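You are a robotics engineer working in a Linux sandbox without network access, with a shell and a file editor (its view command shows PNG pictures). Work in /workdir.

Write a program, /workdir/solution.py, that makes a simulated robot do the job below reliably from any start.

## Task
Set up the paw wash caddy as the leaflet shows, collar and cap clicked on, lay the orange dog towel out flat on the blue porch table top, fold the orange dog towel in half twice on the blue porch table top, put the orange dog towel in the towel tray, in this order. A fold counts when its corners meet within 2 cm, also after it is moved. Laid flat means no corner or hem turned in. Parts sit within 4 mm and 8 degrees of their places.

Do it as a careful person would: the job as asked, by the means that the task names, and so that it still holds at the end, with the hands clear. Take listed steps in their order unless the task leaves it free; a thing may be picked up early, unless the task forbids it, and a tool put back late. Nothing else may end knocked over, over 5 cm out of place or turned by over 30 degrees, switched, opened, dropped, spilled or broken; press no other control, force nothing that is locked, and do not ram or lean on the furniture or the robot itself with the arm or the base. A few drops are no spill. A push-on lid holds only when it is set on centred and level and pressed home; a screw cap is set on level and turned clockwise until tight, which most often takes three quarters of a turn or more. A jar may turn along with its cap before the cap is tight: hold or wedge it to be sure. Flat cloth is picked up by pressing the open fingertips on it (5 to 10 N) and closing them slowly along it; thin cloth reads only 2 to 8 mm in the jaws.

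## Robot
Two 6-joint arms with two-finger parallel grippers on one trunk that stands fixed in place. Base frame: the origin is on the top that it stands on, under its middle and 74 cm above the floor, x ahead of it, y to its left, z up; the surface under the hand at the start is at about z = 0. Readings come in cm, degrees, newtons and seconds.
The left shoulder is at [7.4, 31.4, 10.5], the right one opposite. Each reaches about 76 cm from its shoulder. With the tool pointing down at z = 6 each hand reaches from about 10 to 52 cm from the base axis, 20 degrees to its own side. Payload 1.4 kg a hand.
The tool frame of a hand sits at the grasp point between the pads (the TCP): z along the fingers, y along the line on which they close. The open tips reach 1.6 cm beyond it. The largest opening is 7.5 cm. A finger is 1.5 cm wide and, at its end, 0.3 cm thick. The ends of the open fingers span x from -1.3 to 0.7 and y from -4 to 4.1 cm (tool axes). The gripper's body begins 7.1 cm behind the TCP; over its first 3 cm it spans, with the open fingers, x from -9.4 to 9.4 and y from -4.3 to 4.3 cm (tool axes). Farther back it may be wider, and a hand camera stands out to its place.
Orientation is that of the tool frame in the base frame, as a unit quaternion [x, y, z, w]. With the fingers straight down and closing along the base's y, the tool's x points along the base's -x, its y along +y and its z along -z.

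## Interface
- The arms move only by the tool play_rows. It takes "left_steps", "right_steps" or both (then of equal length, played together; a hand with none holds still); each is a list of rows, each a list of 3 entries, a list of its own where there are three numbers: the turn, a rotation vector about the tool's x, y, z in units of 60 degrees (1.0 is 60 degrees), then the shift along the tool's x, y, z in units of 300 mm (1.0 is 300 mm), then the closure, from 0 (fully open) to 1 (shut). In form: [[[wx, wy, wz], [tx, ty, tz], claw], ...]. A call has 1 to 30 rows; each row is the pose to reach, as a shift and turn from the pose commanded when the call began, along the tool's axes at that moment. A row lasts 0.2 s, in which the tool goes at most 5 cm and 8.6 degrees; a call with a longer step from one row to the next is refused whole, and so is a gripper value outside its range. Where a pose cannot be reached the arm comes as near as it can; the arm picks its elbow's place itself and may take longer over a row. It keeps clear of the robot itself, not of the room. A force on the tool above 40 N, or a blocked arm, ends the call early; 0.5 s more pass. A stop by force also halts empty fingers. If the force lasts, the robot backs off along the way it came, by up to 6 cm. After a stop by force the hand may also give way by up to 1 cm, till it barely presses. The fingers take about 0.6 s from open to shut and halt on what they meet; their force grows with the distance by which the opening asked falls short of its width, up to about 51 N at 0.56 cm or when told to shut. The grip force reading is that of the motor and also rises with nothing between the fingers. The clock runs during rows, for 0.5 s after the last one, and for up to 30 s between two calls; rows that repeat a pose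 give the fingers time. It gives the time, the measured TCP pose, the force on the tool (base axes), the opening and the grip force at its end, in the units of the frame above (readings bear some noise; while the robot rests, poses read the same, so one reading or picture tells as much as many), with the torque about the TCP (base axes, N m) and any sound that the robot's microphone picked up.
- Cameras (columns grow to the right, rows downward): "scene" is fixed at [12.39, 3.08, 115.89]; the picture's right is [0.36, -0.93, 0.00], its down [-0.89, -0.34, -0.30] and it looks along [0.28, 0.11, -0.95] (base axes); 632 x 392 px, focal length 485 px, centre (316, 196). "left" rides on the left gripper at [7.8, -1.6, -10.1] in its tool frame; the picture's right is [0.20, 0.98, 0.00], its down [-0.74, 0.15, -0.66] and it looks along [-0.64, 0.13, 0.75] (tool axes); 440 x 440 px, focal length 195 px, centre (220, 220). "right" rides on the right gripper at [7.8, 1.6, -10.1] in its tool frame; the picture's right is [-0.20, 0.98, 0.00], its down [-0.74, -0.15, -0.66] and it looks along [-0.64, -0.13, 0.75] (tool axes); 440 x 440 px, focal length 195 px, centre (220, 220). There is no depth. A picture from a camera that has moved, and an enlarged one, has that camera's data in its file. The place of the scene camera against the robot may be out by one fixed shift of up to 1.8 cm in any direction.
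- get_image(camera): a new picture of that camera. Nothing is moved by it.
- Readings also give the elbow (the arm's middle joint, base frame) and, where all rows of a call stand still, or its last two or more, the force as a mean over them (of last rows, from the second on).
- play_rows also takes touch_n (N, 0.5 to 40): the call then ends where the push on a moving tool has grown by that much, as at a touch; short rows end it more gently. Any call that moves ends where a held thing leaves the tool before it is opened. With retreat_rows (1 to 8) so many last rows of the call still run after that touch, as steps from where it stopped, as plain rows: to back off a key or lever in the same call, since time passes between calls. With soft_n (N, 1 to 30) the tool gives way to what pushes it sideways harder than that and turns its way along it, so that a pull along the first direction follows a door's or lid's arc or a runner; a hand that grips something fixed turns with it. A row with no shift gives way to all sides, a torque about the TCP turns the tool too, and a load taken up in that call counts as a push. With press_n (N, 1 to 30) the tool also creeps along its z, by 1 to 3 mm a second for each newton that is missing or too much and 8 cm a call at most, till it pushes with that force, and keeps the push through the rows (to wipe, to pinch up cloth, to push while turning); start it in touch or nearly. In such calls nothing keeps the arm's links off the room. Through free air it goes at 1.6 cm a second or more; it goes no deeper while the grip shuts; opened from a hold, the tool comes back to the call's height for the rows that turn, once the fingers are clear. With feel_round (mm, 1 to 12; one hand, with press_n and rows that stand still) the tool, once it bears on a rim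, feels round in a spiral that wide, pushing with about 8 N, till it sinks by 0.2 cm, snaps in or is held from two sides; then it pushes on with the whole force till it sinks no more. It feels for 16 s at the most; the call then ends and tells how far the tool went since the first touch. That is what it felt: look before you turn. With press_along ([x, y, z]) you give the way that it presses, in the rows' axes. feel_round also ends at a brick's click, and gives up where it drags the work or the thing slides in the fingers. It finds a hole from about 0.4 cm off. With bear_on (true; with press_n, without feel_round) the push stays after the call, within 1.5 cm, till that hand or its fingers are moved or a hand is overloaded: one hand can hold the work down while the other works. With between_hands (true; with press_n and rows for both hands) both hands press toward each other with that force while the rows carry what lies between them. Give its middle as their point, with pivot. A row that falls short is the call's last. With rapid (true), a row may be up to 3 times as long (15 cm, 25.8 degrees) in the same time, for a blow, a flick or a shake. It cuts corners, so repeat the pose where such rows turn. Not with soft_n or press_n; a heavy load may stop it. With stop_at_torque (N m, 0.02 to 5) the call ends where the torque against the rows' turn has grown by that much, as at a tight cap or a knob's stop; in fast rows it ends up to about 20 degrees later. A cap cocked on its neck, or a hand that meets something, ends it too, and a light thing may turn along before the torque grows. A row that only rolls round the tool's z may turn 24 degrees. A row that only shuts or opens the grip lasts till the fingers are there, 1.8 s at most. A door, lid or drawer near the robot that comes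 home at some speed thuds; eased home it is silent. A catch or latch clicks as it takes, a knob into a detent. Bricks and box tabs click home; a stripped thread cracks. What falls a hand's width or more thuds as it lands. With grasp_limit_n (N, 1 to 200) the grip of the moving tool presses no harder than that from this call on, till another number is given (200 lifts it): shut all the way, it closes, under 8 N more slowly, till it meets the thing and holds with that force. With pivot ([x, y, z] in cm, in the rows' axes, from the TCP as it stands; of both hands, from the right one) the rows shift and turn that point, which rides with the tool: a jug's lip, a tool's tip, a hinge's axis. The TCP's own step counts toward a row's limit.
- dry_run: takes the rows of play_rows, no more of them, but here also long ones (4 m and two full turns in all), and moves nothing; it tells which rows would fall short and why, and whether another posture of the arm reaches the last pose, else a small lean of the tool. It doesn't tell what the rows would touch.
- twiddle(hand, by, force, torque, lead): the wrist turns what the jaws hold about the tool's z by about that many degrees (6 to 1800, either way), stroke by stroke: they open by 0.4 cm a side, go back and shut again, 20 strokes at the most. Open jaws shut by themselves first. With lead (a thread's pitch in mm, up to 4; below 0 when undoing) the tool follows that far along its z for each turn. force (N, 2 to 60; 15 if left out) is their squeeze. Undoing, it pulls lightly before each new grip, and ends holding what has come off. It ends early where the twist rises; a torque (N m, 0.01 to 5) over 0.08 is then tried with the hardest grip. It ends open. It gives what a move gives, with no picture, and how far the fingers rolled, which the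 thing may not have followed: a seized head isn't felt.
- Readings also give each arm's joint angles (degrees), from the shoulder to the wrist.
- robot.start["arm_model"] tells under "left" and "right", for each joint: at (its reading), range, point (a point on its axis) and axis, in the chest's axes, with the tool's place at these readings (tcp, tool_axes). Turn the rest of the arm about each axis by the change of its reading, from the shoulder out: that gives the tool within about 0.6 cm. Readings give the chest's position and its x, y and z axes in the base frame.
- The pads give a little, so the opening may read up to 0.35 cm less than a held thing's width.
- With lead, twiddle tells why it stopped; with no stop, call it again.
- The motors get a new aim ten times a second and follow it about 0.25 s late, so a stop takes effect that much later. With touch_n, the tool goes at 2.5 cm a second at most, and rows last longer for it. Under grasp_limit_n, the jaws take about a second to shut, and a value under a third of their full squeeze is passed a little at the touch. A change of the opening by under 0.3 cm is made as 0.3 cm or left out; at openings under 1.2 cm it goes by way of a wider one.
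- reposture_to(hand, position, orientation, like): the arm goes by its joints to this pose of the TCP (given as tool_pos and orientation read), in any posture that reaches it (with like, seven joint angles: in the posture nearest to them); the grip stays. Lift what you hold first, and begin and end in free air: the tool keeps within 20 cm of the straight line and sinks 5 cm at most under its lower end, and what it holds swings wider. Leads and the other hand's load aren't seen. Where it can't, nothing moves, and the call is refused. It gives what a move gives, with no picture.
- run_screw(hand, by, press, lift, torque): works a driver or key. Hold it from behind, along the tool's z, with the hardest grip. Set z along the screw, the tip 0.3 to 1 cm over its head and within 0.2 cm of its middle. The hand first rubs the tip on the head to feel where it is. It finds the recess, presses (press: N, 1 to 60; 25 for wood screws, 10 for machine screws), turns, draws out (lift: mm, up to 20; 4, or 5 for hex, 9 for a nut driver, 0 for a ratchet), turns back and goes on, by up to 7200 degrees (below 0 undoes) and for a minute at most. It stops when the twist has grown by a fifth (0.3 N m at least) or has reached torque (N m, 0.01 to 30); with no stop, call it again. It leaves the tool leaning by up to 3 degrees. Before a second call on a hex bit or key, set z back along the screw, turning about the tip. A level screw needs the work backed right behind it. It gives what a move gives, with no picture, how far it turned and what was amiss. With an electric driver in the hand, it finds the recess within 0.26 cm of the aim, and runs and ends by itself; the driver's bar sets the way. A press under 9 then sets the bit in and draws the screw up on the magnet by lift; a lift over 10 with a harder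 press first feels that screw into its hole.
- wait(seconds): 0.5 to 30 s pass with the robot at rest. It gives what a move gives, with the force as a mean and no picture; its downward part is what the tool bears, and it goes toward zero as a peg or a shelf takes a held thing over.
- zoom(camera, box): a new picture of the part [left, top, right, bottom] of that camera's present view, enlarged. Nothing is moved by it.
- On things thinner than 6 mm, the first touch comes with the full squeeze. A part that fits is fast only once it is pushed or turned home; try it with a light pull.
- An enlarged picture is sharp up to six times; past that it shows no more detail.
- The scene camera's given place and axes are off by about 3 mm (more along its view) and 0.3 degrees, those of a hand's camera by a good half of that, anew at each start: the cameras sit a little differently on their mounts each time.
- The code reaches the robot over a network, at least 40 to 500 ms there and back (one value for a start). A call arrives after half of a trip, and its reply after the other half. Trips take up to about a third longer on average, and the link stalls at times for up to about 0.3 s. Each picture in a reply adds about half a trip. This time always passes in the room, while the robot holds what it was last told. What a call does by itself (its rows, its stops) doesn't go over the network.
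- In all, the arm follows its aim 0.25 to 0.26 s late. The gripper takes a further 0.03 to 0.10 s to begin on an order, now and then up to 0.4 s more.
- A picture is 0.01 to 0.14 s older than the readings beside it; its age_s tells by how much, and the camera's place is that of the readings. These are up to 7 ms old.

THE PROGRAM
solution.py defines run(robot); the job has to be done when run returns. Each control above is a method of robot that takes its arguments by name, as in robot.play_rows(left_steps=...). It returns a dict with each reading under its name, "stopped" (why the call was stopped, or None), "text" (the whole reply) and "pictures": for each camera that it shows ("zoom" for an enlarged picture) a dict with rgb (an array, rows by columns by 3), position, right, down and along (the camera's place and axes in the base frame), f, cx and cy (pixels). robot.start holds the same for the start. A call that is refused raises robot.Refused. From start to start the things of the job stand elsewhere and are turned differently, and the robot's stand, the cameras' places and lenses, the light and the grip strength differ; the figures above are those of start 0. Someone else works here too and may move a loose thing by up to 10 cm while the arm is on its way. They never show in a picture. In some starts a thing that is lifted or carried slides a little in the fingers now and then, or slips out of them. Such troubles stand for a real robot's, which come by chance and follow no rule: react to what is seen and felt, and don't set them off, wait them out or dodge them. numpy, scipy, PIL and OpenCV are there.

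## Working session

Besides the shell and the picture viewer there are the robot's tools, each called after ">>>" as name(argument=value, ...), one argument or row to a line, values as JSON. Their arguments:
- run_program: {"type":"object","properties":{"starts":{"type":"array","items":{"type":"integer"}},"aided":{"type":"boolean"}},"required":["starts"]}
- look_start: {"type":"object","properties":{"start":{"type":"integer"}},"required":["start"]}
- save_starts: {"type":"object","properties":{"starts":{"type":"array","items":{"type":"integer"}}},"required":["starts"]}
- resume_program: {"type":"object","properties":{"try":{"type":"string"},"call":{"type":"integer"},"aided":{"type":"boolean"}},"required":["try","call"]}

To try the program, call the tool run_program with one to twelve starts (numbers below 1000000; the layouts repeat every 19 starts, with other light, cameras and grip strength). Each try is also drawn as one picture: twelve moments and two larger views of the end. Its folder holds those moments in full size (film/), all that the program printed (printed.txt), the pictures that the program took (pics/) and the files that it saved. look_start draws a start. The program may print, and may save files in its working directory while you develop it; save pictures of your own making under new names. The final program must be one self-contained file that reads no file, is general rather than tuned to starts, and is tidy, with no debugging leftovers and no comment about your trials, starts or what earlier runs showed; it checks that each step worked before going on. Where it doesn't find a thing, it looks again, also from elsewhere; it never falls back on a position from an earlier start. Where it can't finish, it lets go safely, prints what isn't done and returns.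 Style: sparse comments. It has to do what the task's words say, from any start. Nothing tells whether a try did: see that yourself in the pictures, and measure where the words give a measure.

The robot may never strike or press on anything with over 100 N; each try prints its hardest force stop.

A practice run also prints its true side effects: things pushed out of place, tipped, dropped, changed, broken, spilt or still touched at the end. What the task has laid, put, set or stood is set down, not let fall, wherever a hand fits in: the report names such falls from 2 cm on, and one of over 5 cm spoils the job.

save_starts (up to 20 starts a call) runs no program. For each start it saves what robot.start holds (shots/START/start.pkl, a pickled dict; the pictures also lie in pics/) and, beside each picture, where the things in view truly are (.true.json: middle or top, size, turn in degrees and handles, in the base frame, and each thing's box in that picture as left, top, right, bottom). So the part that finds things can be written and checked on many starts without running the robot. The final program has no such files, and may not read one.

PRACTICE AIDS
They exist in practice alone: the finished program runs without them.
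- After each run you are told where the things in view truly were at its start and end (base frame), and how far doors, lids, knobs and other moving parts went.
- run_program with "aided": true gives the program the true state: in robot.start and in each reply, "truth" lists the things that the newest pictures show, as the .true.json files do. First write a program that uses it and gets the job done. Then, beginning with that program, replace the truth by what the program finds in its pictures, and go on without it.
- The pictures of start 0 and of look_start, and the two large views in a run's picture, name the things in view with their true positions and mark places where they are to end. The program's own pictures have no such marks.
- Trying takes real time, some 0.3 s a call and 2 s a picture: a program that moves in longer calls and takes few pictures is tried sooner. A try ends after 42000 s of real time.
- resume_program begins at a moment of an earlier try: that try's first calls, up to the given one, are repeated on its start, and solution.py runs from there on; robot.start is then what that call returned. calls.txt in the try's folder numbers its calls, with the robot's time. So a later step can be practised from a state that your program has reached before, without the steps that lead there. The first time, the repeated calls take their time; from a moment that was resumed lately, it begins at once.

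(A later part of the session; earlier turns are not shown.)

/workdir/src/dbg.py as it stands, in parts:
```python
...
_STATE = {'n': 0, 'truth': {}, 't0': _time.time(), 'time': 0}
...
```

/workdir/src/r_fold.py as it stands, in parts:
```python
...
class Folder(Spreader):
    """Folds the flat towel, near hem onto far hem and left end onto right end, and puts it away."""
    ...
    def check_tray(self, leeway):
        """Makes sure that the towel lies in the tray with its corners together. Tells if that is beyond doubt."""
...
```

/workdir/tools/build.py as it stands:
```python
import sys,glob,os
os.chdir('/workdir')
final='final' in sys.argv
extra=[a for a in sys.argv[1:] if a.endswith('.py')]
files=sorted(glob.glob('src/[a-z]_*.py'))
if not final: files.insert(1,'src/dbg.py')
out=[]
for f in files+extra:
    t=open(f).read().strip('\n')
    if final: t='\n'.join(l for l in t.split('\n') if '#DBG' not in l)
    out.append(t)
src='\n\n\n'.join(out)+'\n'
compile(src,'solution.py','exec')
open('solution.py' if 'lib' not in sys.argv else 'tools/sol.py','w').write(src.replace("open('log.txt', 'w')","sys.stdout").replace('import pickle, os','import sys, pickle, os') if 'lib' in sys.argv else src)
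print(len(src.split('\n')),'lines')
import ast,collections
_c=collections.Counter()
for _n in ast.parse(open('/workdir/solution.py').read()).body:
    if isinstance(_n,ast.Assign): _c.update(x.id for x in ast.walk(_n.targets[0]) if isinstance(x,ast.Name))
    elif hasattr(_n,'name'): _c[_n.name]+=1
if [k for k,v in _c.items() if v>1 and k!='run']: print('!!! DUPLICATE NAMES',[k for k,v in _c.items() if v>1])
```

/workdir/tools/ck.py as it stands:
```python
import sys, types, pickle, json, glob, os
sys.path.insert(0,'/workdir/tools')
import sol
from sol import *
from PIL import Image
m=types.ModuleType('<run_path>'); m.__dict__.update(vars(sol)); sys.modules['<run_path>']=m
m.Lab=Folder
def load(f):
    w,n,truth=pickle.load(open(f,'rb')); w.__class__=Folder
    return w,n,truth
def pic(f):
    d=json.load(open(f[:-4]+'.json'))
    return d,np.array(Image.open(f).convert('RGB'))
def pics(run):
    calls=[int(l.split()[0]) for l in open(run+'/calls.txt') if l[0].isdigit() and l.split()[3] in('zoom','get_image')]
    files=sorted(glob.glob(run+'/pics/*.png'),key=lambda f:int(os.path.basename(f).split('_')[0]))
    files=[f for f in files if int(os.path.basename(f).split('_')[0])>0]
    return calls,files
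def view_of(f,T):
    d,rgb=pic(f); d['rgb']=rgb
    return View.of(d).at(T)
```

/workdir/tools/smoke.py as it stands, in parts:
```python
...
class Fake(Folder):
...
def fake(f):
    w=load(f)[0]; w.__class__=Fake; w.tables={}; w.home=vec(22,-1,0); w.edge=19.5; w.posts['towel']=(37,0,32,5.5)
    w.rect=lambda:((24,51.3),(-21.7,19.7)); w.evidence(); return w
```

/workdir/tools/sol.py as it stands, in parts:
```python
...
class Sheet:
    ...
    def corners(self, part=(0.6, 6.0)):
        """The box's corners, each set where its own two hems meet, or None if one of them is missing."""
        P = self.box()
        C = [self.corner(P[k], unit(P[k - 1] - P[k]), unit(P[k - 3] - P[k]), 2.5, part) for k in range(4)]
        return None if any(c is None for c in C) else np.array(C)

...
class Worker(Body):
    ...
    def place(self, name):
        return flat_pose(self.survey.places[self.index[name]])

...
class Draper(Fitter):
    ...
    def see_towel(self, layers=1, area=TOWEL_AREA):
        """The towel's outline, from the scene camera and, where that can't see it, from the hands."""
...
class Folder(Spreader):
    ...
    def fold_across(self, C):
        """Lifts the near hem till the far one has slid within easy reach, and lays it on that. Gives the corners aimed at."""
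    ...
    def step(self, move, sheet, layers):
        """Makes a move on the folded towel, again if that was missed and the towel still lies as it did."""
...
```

```bash
cd /workdir && ls runs/143_start153/ck_* runs/143_start148/ck_* | xargs -n1 basename | tr '\n' ' '; cat src/m_job.py
```

```text
ck_both_356.pkl ck_failed_91.pkl ck_flat_460.pkl ck_flat_638.pkl ck_flat_844.pkl ck_half_494.pkl ck_half_671.pkl ck_half_877.pkl ck_quarter_519.pkl ck_quarter_724.pkl ck_quarter_903.pkl ck_spread_1009.pkl ck_spread_362.pkl ck_spread_380.pkl ck_spread_396.pkl ck_spread_414.pkl ck_spread_444.pkl ck_spread_589.pkl ck_spread_604.pkl ck_spread_620.pkl ck_spread_792.pkl ck_spread_807.pkl ck_spread_827.pkl ck_spread_971.pkl ck_spread_986.pkl ck_tray_559.pkl ck_tray_762.pkl ck_tray_941.pkl ck_both_317.pkl ck_flat_440.pkl ck_flat_658.pkl ck_half_474.pkl ck_half_694.pkl ck_quarter_527.pkl ck_quarter_719.pkl ck_spread_323.pkl ck_spread_341.pkl ck_spread_357.pkl ck_spread_379.pkl ck_spread_394.pkl ck_spread_409.pkl ck_spread_424.pkl ck_spread_597.pkl ck_spread_619.pkl ck_spread_635.pkl ck_spread_791.pkl ck_spread_806.pkl ck_spread_822.pkl ck_spread_847.pkl ck_spread_871.pkl ck_spread_889.pkl ck_spread_908.pkl ck_spread_924.pkl ck_tray_567.pkl ck_tray_761.pkl # The sine of the least angle from which a camera has the table in plain view.
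STEEP = 0.6


class Worker(Body):
    """Looking and getting about among the things on the table."""

    def __init__(self, robot):
        super().__init__(robot)
        self.cameras = {name: View.of(pic) for name, pic in robot.start['pictures'].items()}
        self.survey = Survey(self, self.cameras['scene'].T)
        self.posts = {'unknown': PARTS_BLANKET, 'towel': (42, -10, 24, 7.5), 'mast': (0, 0, 6, 150)}
        self.tables = {}
        self.load = {arm: NOTHING for arm in self.arms}
        self.filled = []
        self.marks = {'caddy': Caddy(self.filled), 'tray': Tray()}
        self.index = {}

    def place(self, name):
        return flat_pose(self.survey.places[self.index[name]])

    @property
    def caddy(self):
        return self.place('caddy')

    def look(self, arm=None, at=None, pad=0.0):
        """A picture of a hand's camera or the scene camera, enlarged on the points `at` if given."""
        name = 'scene' if arm is None else arm.side
        T = self.survey.scene() if arm is None else arm.camera()
        whole = self.cameras[name].at(T)
        if at is not None:
            at = np.atleast_2d(at)
            uv = whole.project(at)
            size = np.array(whole.rgb.shape[1::-1])
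            rim = 3 + pad * whole.f / np.linalg.norm(at - whole.eye, axis=1).min()
            lo, hi = np.clip(uv.min(0) - rim, 0, size), np.clip(uv.max(0) + rim, 0, size)
            half = size * np.clip(((hi - lo) / size).max(), 1 / 6, 1) / 2
            if half[0] < 0.45 * size[0]:
                mid = np.clip((lo + hi) / 2, half, size - half)
                box = np.rint(np.r_[mid - half, mid + half]).astype(int).tolist()
                return View.of(self.call('zoom', camera=name, box=box)['pictures']['zoom']).at(T)
        return View.of(self.call('get_image', camera=name)['pictures'][name]).at(T)

    def hand(self, arm, q=None, opening=None, loaded=True):
        centres, radii = hand_balls(arm, arm.opening if opening is None else opening)
        if loaded:
            centres, radii = join((centres, radii), self.load[arm])
        return apply(arm.pose(q), centres), radii

    def robot_balls(self):
        return join(*[part for arm in self.arms for part in (self.hand(arm), arm.links())])

    def blockers(self):
        return self.robot_balls()

    def evidence(self, arm=None, at=None, pad=0.0):
        name = 'scene' if arm is None else arm.side
        balls = join(*[b for a in self.arms for b in (self.hand(a, loaded=a is not arm), a.links())])
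        if name not in self.tables:
            self.tables[name] = table_tone(self.look(arm), balls)
        return Evidence(self.look(arm, at, pad), self.tables[name], balls)

    def clear(self, arm, path, opening=None, ignore=()):
        """The least distance of the hand and its load from the things about and from its own shoulder."""
        centres, radii = join(hand_balls(arm, arm.opening if opening is None else opening), self.load[arm])
        posts = np.vstack([post for name, post in self.posts.items() if name not in ignore]
                          + [(*arm.base[:2], 0, 15)])
        least = 20.0
        for q in path:
            posts[-1, 2] = np.interp(q[2], [124, 131], [6.5, 9])
            c = apply(arm.pose(q), centres)
            near = posts[np.hypot(*(posts[:, :2] - c[:, :2].mean(0)).T) < posts[:, 2] + 22]
            if len(near):
                out = np.hypot(c[:, None, 0] - near[:, 0], c[:, None, 1] - near[:, 1]) - near[:, 2]
                up = c[:, None, 2] - near[:, 3]
                d = np.hypot(np.maximum(out, 0), np.maximum(up, 0)) + np.minimum(np.maximum(out, up), 0)
                least = min(least, (d.min(1) - radii).min())
        return least

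    def ground_room(self, arm, q):
        centres, radii = self.hand(arm, q, loaded=False)
        return (centres[:, 2] - radii).min()

    def upward(self, arm, q, height):
        """Joint angles over the same spot at this height, leaning out as far as that needs."""
        T = arm.pose(q)
        axis = np.cross(toward(arm.bearing(T[:3, 3])), UP)
        for lean in range(0, 70, 4):
            high = arm.ik(frame([T[0, 3], T[1, 3], max(height, T[2, 3])], turn(axis * np.radians(lean)) @ T[:3, :3]), q)
            if high is not None:
                return high
        return q

    def leaning(self, arm, p, R):
        """The pose with the tips at p that leans out from the turn R no more than its reach needs."""
        axis = np.cross(toward(arm.bearing(p)), UP)
        for lean in range(0, 100, 2):
            T = tip_pose(p, about(axis, lean) @ R)
            if arm.ik(T, margin=6) is not None:
                return T
        raise Failed(f'the {arm.side} hand cannot reach {np.round(p)}')

    def travel(self, arm, goal, claw=None, speed=4.0, ignore=()):
        """Goes to these joint angles, over the things on the table."""
        if goal is None:
            raise Failed(f'a place is out of reach of the {arm.side} hand')
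        if not arm.synced:
            self.sync(arm)
        need = min(2.0, self.clear(arm, [arm.q], None, ignore) - 0.2, self.clear(arm, [goal], None, ignore) - 0.2)
        floor = min(3.0, *[self.hand(arm, q)[0][:, 2].min() - 0.3 for q in (arm.q, goal)])
        best = (-99, None)
        for height in (None, 12, 15, 18, 21, 24, 28):
            stops = [goal] if height is None else [self.upward(arm, arm.q, height), self.upward(arm, goal, height), goal]
            path = self.split(arm, stops, 2.5)
            low = min(self.hand(arm, q)[0][:, 2].min() for q in path)
            room = min(self.clear(arm, path, None, ignore), need + low - floor)
            best = max(best, (room, stops), key=lambda b: b[0])
            if room >= need:
                break
        dbg('travel', arm.side, arm.pose(goal)[:3, 3], 'height', height, 'room', round(best[0], 1), round(need, 1))  #DBG
        stops = best[1]
        stops[-1] = self.lead(arm, stops)[-1]
        rows = self.split(arm, stops, speed)
        reply = self.play({arm: rows}, None if claw is None else {arm: claw})
        if reply['stopped']:
            if 'left the tool' not in reply['stopped']:
                reached = np.argmin(np.abs(rows - arm.q).max(1))
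                self.play({arm: self.split(arm, rows[:max(1, reached - 1)][::-1][:8], speed)})
            raise Failed(f"the {arm.side} hand was stopped on its way: {reply['stopped']}")

    def park(self, arms, region):
        """Folds the arms back to where they hide the least of these points from the scene camera."""
        view = self.cameras['scene'].at(self.survey.scene())
        for arm in arms:
            options = []
            for swing in (0, 25, 50, 75, 100):
                for radius in (17, 24):
                    q = arm.ik(hand_pose(arm.base + radius * toward(arm.out * swing) + 22 * UP, arm.out * swing, 32))
                    if q is not None:
                        hides = hidden(view, region, join(self.hand(arm, q), arm.links(q))).mean()
                        options.append((hides + 1e-4 * np.abs(q - arm.q).max(), q))
            self.travel(arm, min(options, key=lambda o: o[0])[1])

    def look_down_on(self, arm, p):
        way = toward(arm.bearing(p))
        over = arm.base + np.clip((p - arm.base) @ way - 3, 20, 46) * way + (21 if len(self.load[arm][1]) else 15) * UP
        self.travel(arm, arm.ik(self.leaning(arm, over, hand_pose(p, heading(way), 0)[:3, :3])))

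    def in_plain_view(self, points):
        """Tells if the scene camera sees most of these points, and well from above."""
        view = self.cameras['scene'].at(self.survey.scene())
        return np.mean(view.inside(view.project(points)) & ~hidden(view, points, self.robot_balls())
                       & (unit(view.eye - points)[:, 2] > STEEP)) > 0.6

    def overlook(self, arm, points):
        """The camera for these points: None for the scene camera, or else this arm, moved over them."""
        if self.in_plain_view(points):
            return None
        self.look_down_on(arm, points.mean(0))
        return arm

    def viewpoint(self, arm, spot, targets, yaw, pitch, roll=0, share=0.9):
        """Joint angles near the given hand pose from which the camera sees the targets past the fingers."""
        whole = self.cameras[arm.side]
        tries = sorted((abs(a) + 1.5 * abs(b), a, b) for a in range(-60, 61, 10) for b in range(-24, 41, 8))
        for _, a, b in tries:
            T = hand_pose(spot, yaw + a, pitch + b, roll)
            view = whole.at(T @ arm.lens())
            seen = view.inside(view.project(targets), 25) & ((targets - view.eye) @ view.T[:3, 2] > 3)
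            if seen.mean() < share:
                continue
            q = arm.ik(T, margin=5)
            if q is not None and self.clear(arm, [q]) > 2.5 and (seen & ~hidden(view, targets, self.hand(arm, q))).mean() >= share:
                return q
        return None

    def close_view(self, arm, c, yaw, slope, far, ignore=()):
        """Joint angles that have the camera look at c along the heading yaw, at this slope and from this far, or None."""
        eye = c - far * about(square_to(toward(yaw)), slope) @ toward(yaw)
        for _, a, b in sorted((abs(a) + 2 * abs(b), a, b) for a in range(-50, 51, 10) for b in range(-24, 9, 8)):
            R = hand_pose(eye, yaw + a, 86 - slope + b)[:3, :3]
            T = frame(eye - R @ arm.lens()[:3, 3], R)
            view = self.cameras[arm.side].at(T @ arm.lens())
            q = arm.ik(T, margin=5) if view.inside(view.project(c), 50) else None
            if (q is not None and self.clear(arm, [q], OPEN, ignore) > 1.5 and self.ground_room(arm, q) > 4.5
                    and not hidden(view, c + grid((-2, 2), (-2, 2), 2), self.hand(arm, q, OPEN)).any()):
                return q
        return None

    def outline(self, name):
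        half = self.marks[name].half
        return apply(self.place(name), sides(half, 0.5, CADDY_TOP)[0][::3])

    def sight_mark(self, name, arm, reach=0.0, turns=(0,)):
        """Fits a landmark in a new picture and adds it to the survey. Tells if it showed."""
        mark, C, here = self.marks[name], self.place(name), self.survey.places[self.index[name]]
        view = self.look(arm, self.outline(name), reach + 1)
        if reach:
            C = flat_pose(search_mark(view, mark, here, reach, here[2] + np.array(turns), mark.half[0] / 30)[0])
        C, H, matched = fit_mark(view, mark, C, self.blockers())
        D = inv(self.place(name)) @ C  #DBG
        dbg('sight', name, arm and arm.side, D[:3, 3], np.degrees(turn_of(D[:3, :3])), round(matched, 2))  #DBG
        dbg_part('mark', view, [(mark, C)])  #DBG
        if matched < 0.6:
            return False
        self.survey.add(self.index[name], arm, None if arm is None else arm.q, view, C, H)
        self.survey.solve()
        return True

    def find_mark(self, name, arm, around):
        """Finds a landmark with the scene camera, moving this arm aside if need be, or else with the arm's own."""
        for eye, swing in ((None, None), (None, 100), (arm, 0), (arm, -25), (arm, 25)):
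            if swing is not None:
                self.travel(arm, arm.ik(hand_pose(arm.base + 24 * toward(arm.out * swing) + 22 * UP, arm.out * swing, 28)), 0)
            place, score = search_mark(self.look(eye), self.marks[name], around, 22 if eye else 30, np.arange(-180, 180, 5), 0.5)
            dbg('find', name, place, round(score, 2))  #DBG
            self.index[name] = len(self.survey.places)
            self.survey.places.append(place)
            if score > 0.35 and self.sight_mark(name, eye, 1.5, (-3, 0, 3)):
                return
            self.survey.places.pop()
        raise Failed(f'the {name} was not found')

    def moved(self, name):
        """Tells if a landmark shows in a new place, and notes that place."""
        old, mark = self.index[name], self.marks[name]
        eye = self.overlook(self.left if name == 'caddy' else self.right, self.outline(name))
        here, view = self.survey.places[old], self.look(eye, self.outline(name), 12)
        matched = fit_mark(view, mark, self.place(name), self.blockers())[2]
        dbg('moved?', name, eye and eye.side, round(matched, 2))  #DBG
        if matched > 0.55:
            return False
        if name == 'caddy' and len(self.filled) > 3:
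            mark = Caddy(HOLES)
        place, score = search_mark(view, mark, here, 12, here[2] + np.arange(-36, 37, 4), mark.half[0] / 20)
        dbg('moved?', name, place - here, round(score, 2))  #DBG
        if score < 0.4 or np.abs((place - here) / [1.0, 1.0, 5]).max() < 1:
            return False
        self.index[name] = len(self.survey.places)
        self.survey.places.append(place)
        if self.sight_mark(name, eye, 0.5):
            return True
        self.index[name] = old
        self.survey.places.pop()
        return False

    def calibrate(self, arm, name, spots, share=0.9, least=4):
        """Looks at a landmark from many postures. spots: bearing, radius, height, pitch and roll of the hand."""
        sightings = self.survey.sightings
        for attempt in range(3):
            first = len(sightings)
            for bearing, radius, height, pitch, roll in spots:
                bearing += (0, 5, -5)[attempt]
                spot = arm.base + radius * toward(bearing) + height * UP
                targets = self.outline(name)
                yaw = bearing + 0.5 * wrap(heading(targets.mean(0) - spot + 12 * toward(bearing)) - bearing)
                q = self.viewpoint(arm, spot, targets, yaw, pitch, roll, share)
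                if q is not None:
                    self.travel(arm, q)
                    known = sum(s[0] is arm for s in sightings)
                    self.sight_mark(name, arm, 7 if known < 2 else 3, np.arange(-8, 9, 2) if known < 3 else (0,))
            self.park([arm], self.outline(name))
            last = len(sightings)
            if self.moved(name):
                del sightings[first:last]
                self.survey.solve(3)
            elif sum(s[0] is arm for s in sightings) >= least:
                self.survey.solve(3)
                return
        raise Failed(f'the {arm.side} hand camera did not see the {name} often enough')

    def ready_left(self):
        for arm in self.arms:
            arm.aim = self.upward(arm, arm.q, arm.read[2, 3] + 1.5)
            self.sync(arm)
        self.park(self.arms, PARTS_AREA)
        self.find_mark('caddy', self.left, (45, 28))
        self.calibrate(self.left, 'caddy', LEFT_SPOTS, least=6)

    def ready_right(self):
        self.park(self.arms, grid((22, 58), (-48, 20), 6, 2.0))
        self.find_mark('tray', self.right, (42, -30))
        self.fence_tray()
        self.calibrate(self.right, 'tray', RIGHT_SPOTS, 0.65)
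        self.calibrate(self.right, 'caddy', FAR_SPOTS, 0.7)
        self.look_down_on(self.right, vec(45, -8, 0))
        self.evidence(self.right)

    def fence_tray(self):
        rim = apply(self.place('tray'), sides(np.subtract(Tray.half, 0.6), 0.3, 0)[0])
        self.posts['tray'] = np.c_[rim[:, :2], [(0.9, CADDY_TOP)] * len(rim)]


PARTS_BLANKET = [(45, 15, 26, 10.5), (45, 50, 26, 10.5)]
PARTS_AREA = grid((22, 58), (0, 62), 6, 2.0)
LEFT_SPOTS = [(0, 36, 18, 22, 0), (8, 40, 20, 28, 25), (-10, 43, 16, 22, -30), (-35, 36, 16, 12, 0),
              (-45, 25, 16, 8, -35), (0, 21, 17, 10, 30), (5, 28, 24, 35, -20), (45, 24, 16, 8, 0),
              (35, 34, 17, 15, 35), (20, 42, 17, 22, -15), (-20, 42, 20, 30, 10)]
RIGHT_SPOTS = [(0, 22, 19, 12, -20), (0, 32, 22, 22, 15), (5, 42, 22, 30, -10), (-20, 42, 18, 25, 30),
               (-35, 27, 17, 8, 0), (22, 46, 17, 28, -25), (35, 36, 16, 12, 0), (45, 25, 16, 8, 30),
               (20, 30, 27, 35, -30), (25, 38, 12, 10, 20)]
FAR_SPOTS = [(55, 48, 18, 30, 0), (45, 53, 16, 35, -25), (60, 38, 17, 15, 25)]
```

```bash
cd /workdir && cat > lab/limit.py <<'EOF'
_see = Folder.see_towel
def _limited(self, *a, **k):
    if not a and (_time.time() - _STATE['t0'] > 11000 or os.path.exists('/tmp/stop')):
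        raise RuntimeError('lab time is up')
    return _see(self, *a, **k)
Folder.see_towel = _limited
EOF
python3 tools/build.py lib && timeout 550 python3 tools/smoke.py 2>&1 | tail -20; cat tools/smoke.py | head -80
```

```text
2972 lines
import sys; sys.path.insert(0,'/workdir/tools')
from ck import *
import time
os.chdir('/tmp')
sol.dbg_img=lambda *a:None; sol.dbg_keep=lambda *a:None
class Fake(Folder):
    cloth=0.45
    def call(self,name,**a):
        sol._STATE['reply']={'left_gripper_force':0,'right_gripper_force':0}
        for arm in self.arms:
            rows=a.get(arm.side+'_steps')
            if rows:
                last=np.eye(4)
                for r in rows:
                    T=frame(np.array(r[1])*30,turn(np.radians(np.array(r[0])*60))); d=gap(last,T); last=T
                    assert d[0]<5 and d[1]<8.6,d
                    assert 0<=r[2]<=1
            arm.q=arm.aim.copy(); arm.opening=max(self.cloth,OPEN*(1-arm.claw))
        return {'stopped':None}
    def look(self,arm=None,at=None,pad=0):
        v=self.cameras['scene' if arm is None else arm.side].at(self.survey.scene() if arm is None else arm.camera())
        h,w=v.rgb.shape[:2]
        X=v.on_plane(np.stack(np.meshgrid(np.arange(w),np.arange(h)),-1),0.3)
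        (x0,x1),(y0,y1)=self.rect()
        m=(X[...,0]>x0)&(X[...,0]<x1)&(X[...,1]>y0)&(X[...,1]<y1)
        return View(np.uint8(np.where(m[...,None],[170,65,30],[130,155,180])),v.T,v.f,v.c)
def fake(f):
    w=load(f)[0]; w.__class__=Fake; w.tables={}; w.home=vec(22,-1,0); w.edge=19.5; w.posts['towel']=(37,0,32,5.5)
    w.rect=lambda:((24,51.3),(-21.7,19.7)); w.evidence(); return w
```

```bash
cd /workdir && cat > /tmp/sm1.py <<'EOF'
import sys; sys.path.insert(0,'/workdir/tools')
from smoke import *
import sol
w=fake('143_start153/ck_flat_460.pkl') if False else fake('/workdir/runs/143_start153/ck_flat_460.pkl')
w.done=[]
sol.dbg_save=lambda *a:None
real=sol.find_corners
def fc(views,c,inward,count):
    t=time.time(); r=real(views,c,inward,count); print('find',len(views),len(r),round(time.time()-t,1))
    return c+np.random.normal(0,.3,(count,3))
sol.find_corners=fc
Fake.moved=lambda s,n:False
sheet=w.see_towel(); print(sheet.corners())
t=time.time()
w.fold_across(sheet.corners()) if False else None
w.rect=lambda:((26,39.7),(-21.7,19.7))
fa=w.fold_along
def along(C):
    print('along',C)
    w.rect=lambda:((26,39.7),(1,21.7))
w.step(along,2,0)
def stow(C):
    print('stow',C); w.cloth=1.0
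    w.stow(C)
    c=w.place('tray')[:2,3]
    w.rect=lambda:((c[0]-9,c[0]+11.7),(c[1]-6,c[1]+7.7))
w.step(stow,4,0)
print(w.check_tray(0), w.done, time.time()-t)
EOF
timeout 550 python3 /tmp/sm1.py 2>&1 | tail -20
```

```text
Traceback (most recent call last):
  File "/tmp/sm1.py", line 4, in <module>
    w=fake('143_start153/ck_flat_460.pkl') if False else fake('/workdir/runs/143_start153/ck_flat_460.pkl')
                                                         ~~~~^^^^^^^^^^^^^^^^^^^^^^^^^^^^^^^^^^^^^^^^^^^^^^
  File "/workdir/tools/smoke.py", line 28, in fake
    w=load(f)[0]; w.__class__=Fake; w.tables={}; w.home=vec(22,-1,0); w.edge=19.5; w.posts['towel']=(37,0,32,5.5)
      ~~~~^^^
  File "/workdir/tools/ck.py", line 9, in load
    w,n,truth=pickle.load(open(f,'rb')); w.__class__=Folder
                          ~~~~^^^^^^^^
FileNotFoundError: [Errno 2] No such file or directory: '/workdir/runs/143_start153/ck_flat_460.pkl'
```

```bash
cd /workdir && sed -i 's/143_start153/143_start148/g' /tmp/sm1.py && timeout 550 python3 /tmp/sm1.py 2>&1 | tail -30
```

```text
[0 t=0 r=9] holds [4.65 3.26]
[0 t=0 r=9] held at [35.67  5.45  0.44]
[0 t=0 r=9] share 1
[0 t=0 r=9] shut [ 1.7  -4.01 -3.54  6.85  0.  ]
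[0 t=0 r=9] grip 1.0
[0 t=0 r=9] opening 1.0
[0 t=0 r=10] opening 1.0
[0 t=0 r=10] release tilt 1.761099062797791
[0 t=0 r=10] travel left [30.   29.99 22.  ] height None room 10.8 2.0
[0 t=0 r=10] travel right [ 21.43 -48.4   22.  ] height None room 10.6 2.0
[0 t=0 r=10] travel right [ 38.68 -33.07  16.65] height None room 9.5 2.0
[0 t=0 r=10] travel right [ 38.43 -31.89  16.65] height None room 9.5 2.0
[0 t=0 r=11] travel right [ 21.43 -48.4   22.  ] height None room 10.1 2.0
[0 t=0 r=11] stowed? 1.0 265.47749999999996 [[32.0, -26.9], [52.3, -26.9], [52.3, -40.4], [32.0, -40.4]]
[0 t=0 r=11] travel right [ 37.47 -43.55  11.71] height None room 7.5 2.0
[0 t=0 r=11] travel right [ 35.33 -38.95  10.28] height None room 5.6 2.0
[0 t=0 r=11] travel right [ 31.61 -41.68   9.62] height None room 3.6 2.0
[0 t=0 r=11] travel right [ 32.41 -41.72   9.62] height None room 4.1 2.0
[0 t=0 r=11] travel right [ 33.17 -41.45   9.62] height None room 4.0 2.0
[0 t=0 r=11] travel right [ 33.76 -40.9    9.62] height None room 5.2 2.0
[0 t=0 r=11] travel right [ 34.1  -40.18   9.62] height None room 5.0 2.0
[0 t=0 r=11] travel right [ 35.97 -40.68   9.62] height None room 5.3 2.0
[0 t=0 r=11] travel right [ 38.1  -40.08   7.83] height None room 4.0 2.0
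[0 t=0 r=11] travel right [ 42.   -39.25   6.08] height None room 3.2 2.0
[0 t=0 r=11] travel right [ 28.85 -38.48  16.64] height None room 2.7 2.0
[0 t=0 r=11] views tray 10
[0 t=0 r=13] STACK [[32.1, -40.49, 0.5], [32.2, -37.09, 3.7], [32.0, -40.69, 0.9], [32.0, -41.49, 3.2]] [0.22 0.05 0.05 0.03] breadth 4.4 views 10 shift 36.0
find 10 1 1.4
[0 t=0 r=13] travel right [ 16.93 -43.03  22.  ] height None room 9.8 2.0
True ['setting up the caddy', 'laying the towel flat', 'the first fold', 'the second fold'] 12.023240804672241
```

```bash
cd /workdir && rm -f /tmp/stop && python3 tools/build.py lab/limit.py && tail -12 solution.py && df -h /workdir | tail -1
```

```text
2980 lines
!!! DUPLICATE NAMES ['Folder']
        print('Stopped:', why)
        import traceback; dbg('STOPPED', traceback.format_exc())  #DBG
        print('Not done:', ', '.join(step for step in STEPS if step not in worker.done))
        give_up(worker)


_see = Folder.see_towel
def _limited(self, *a, **k):
    if not a and (_time.time() - _STATE['t0'] > 11000 or os.path.exists('/tmp/stop')):
        raise RuntimeError('lab time is up')
    return _see(self, *a, **k)
Folder.see_towel = _limited
/dev/vda        252G  8.6G   73G  11% /
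```

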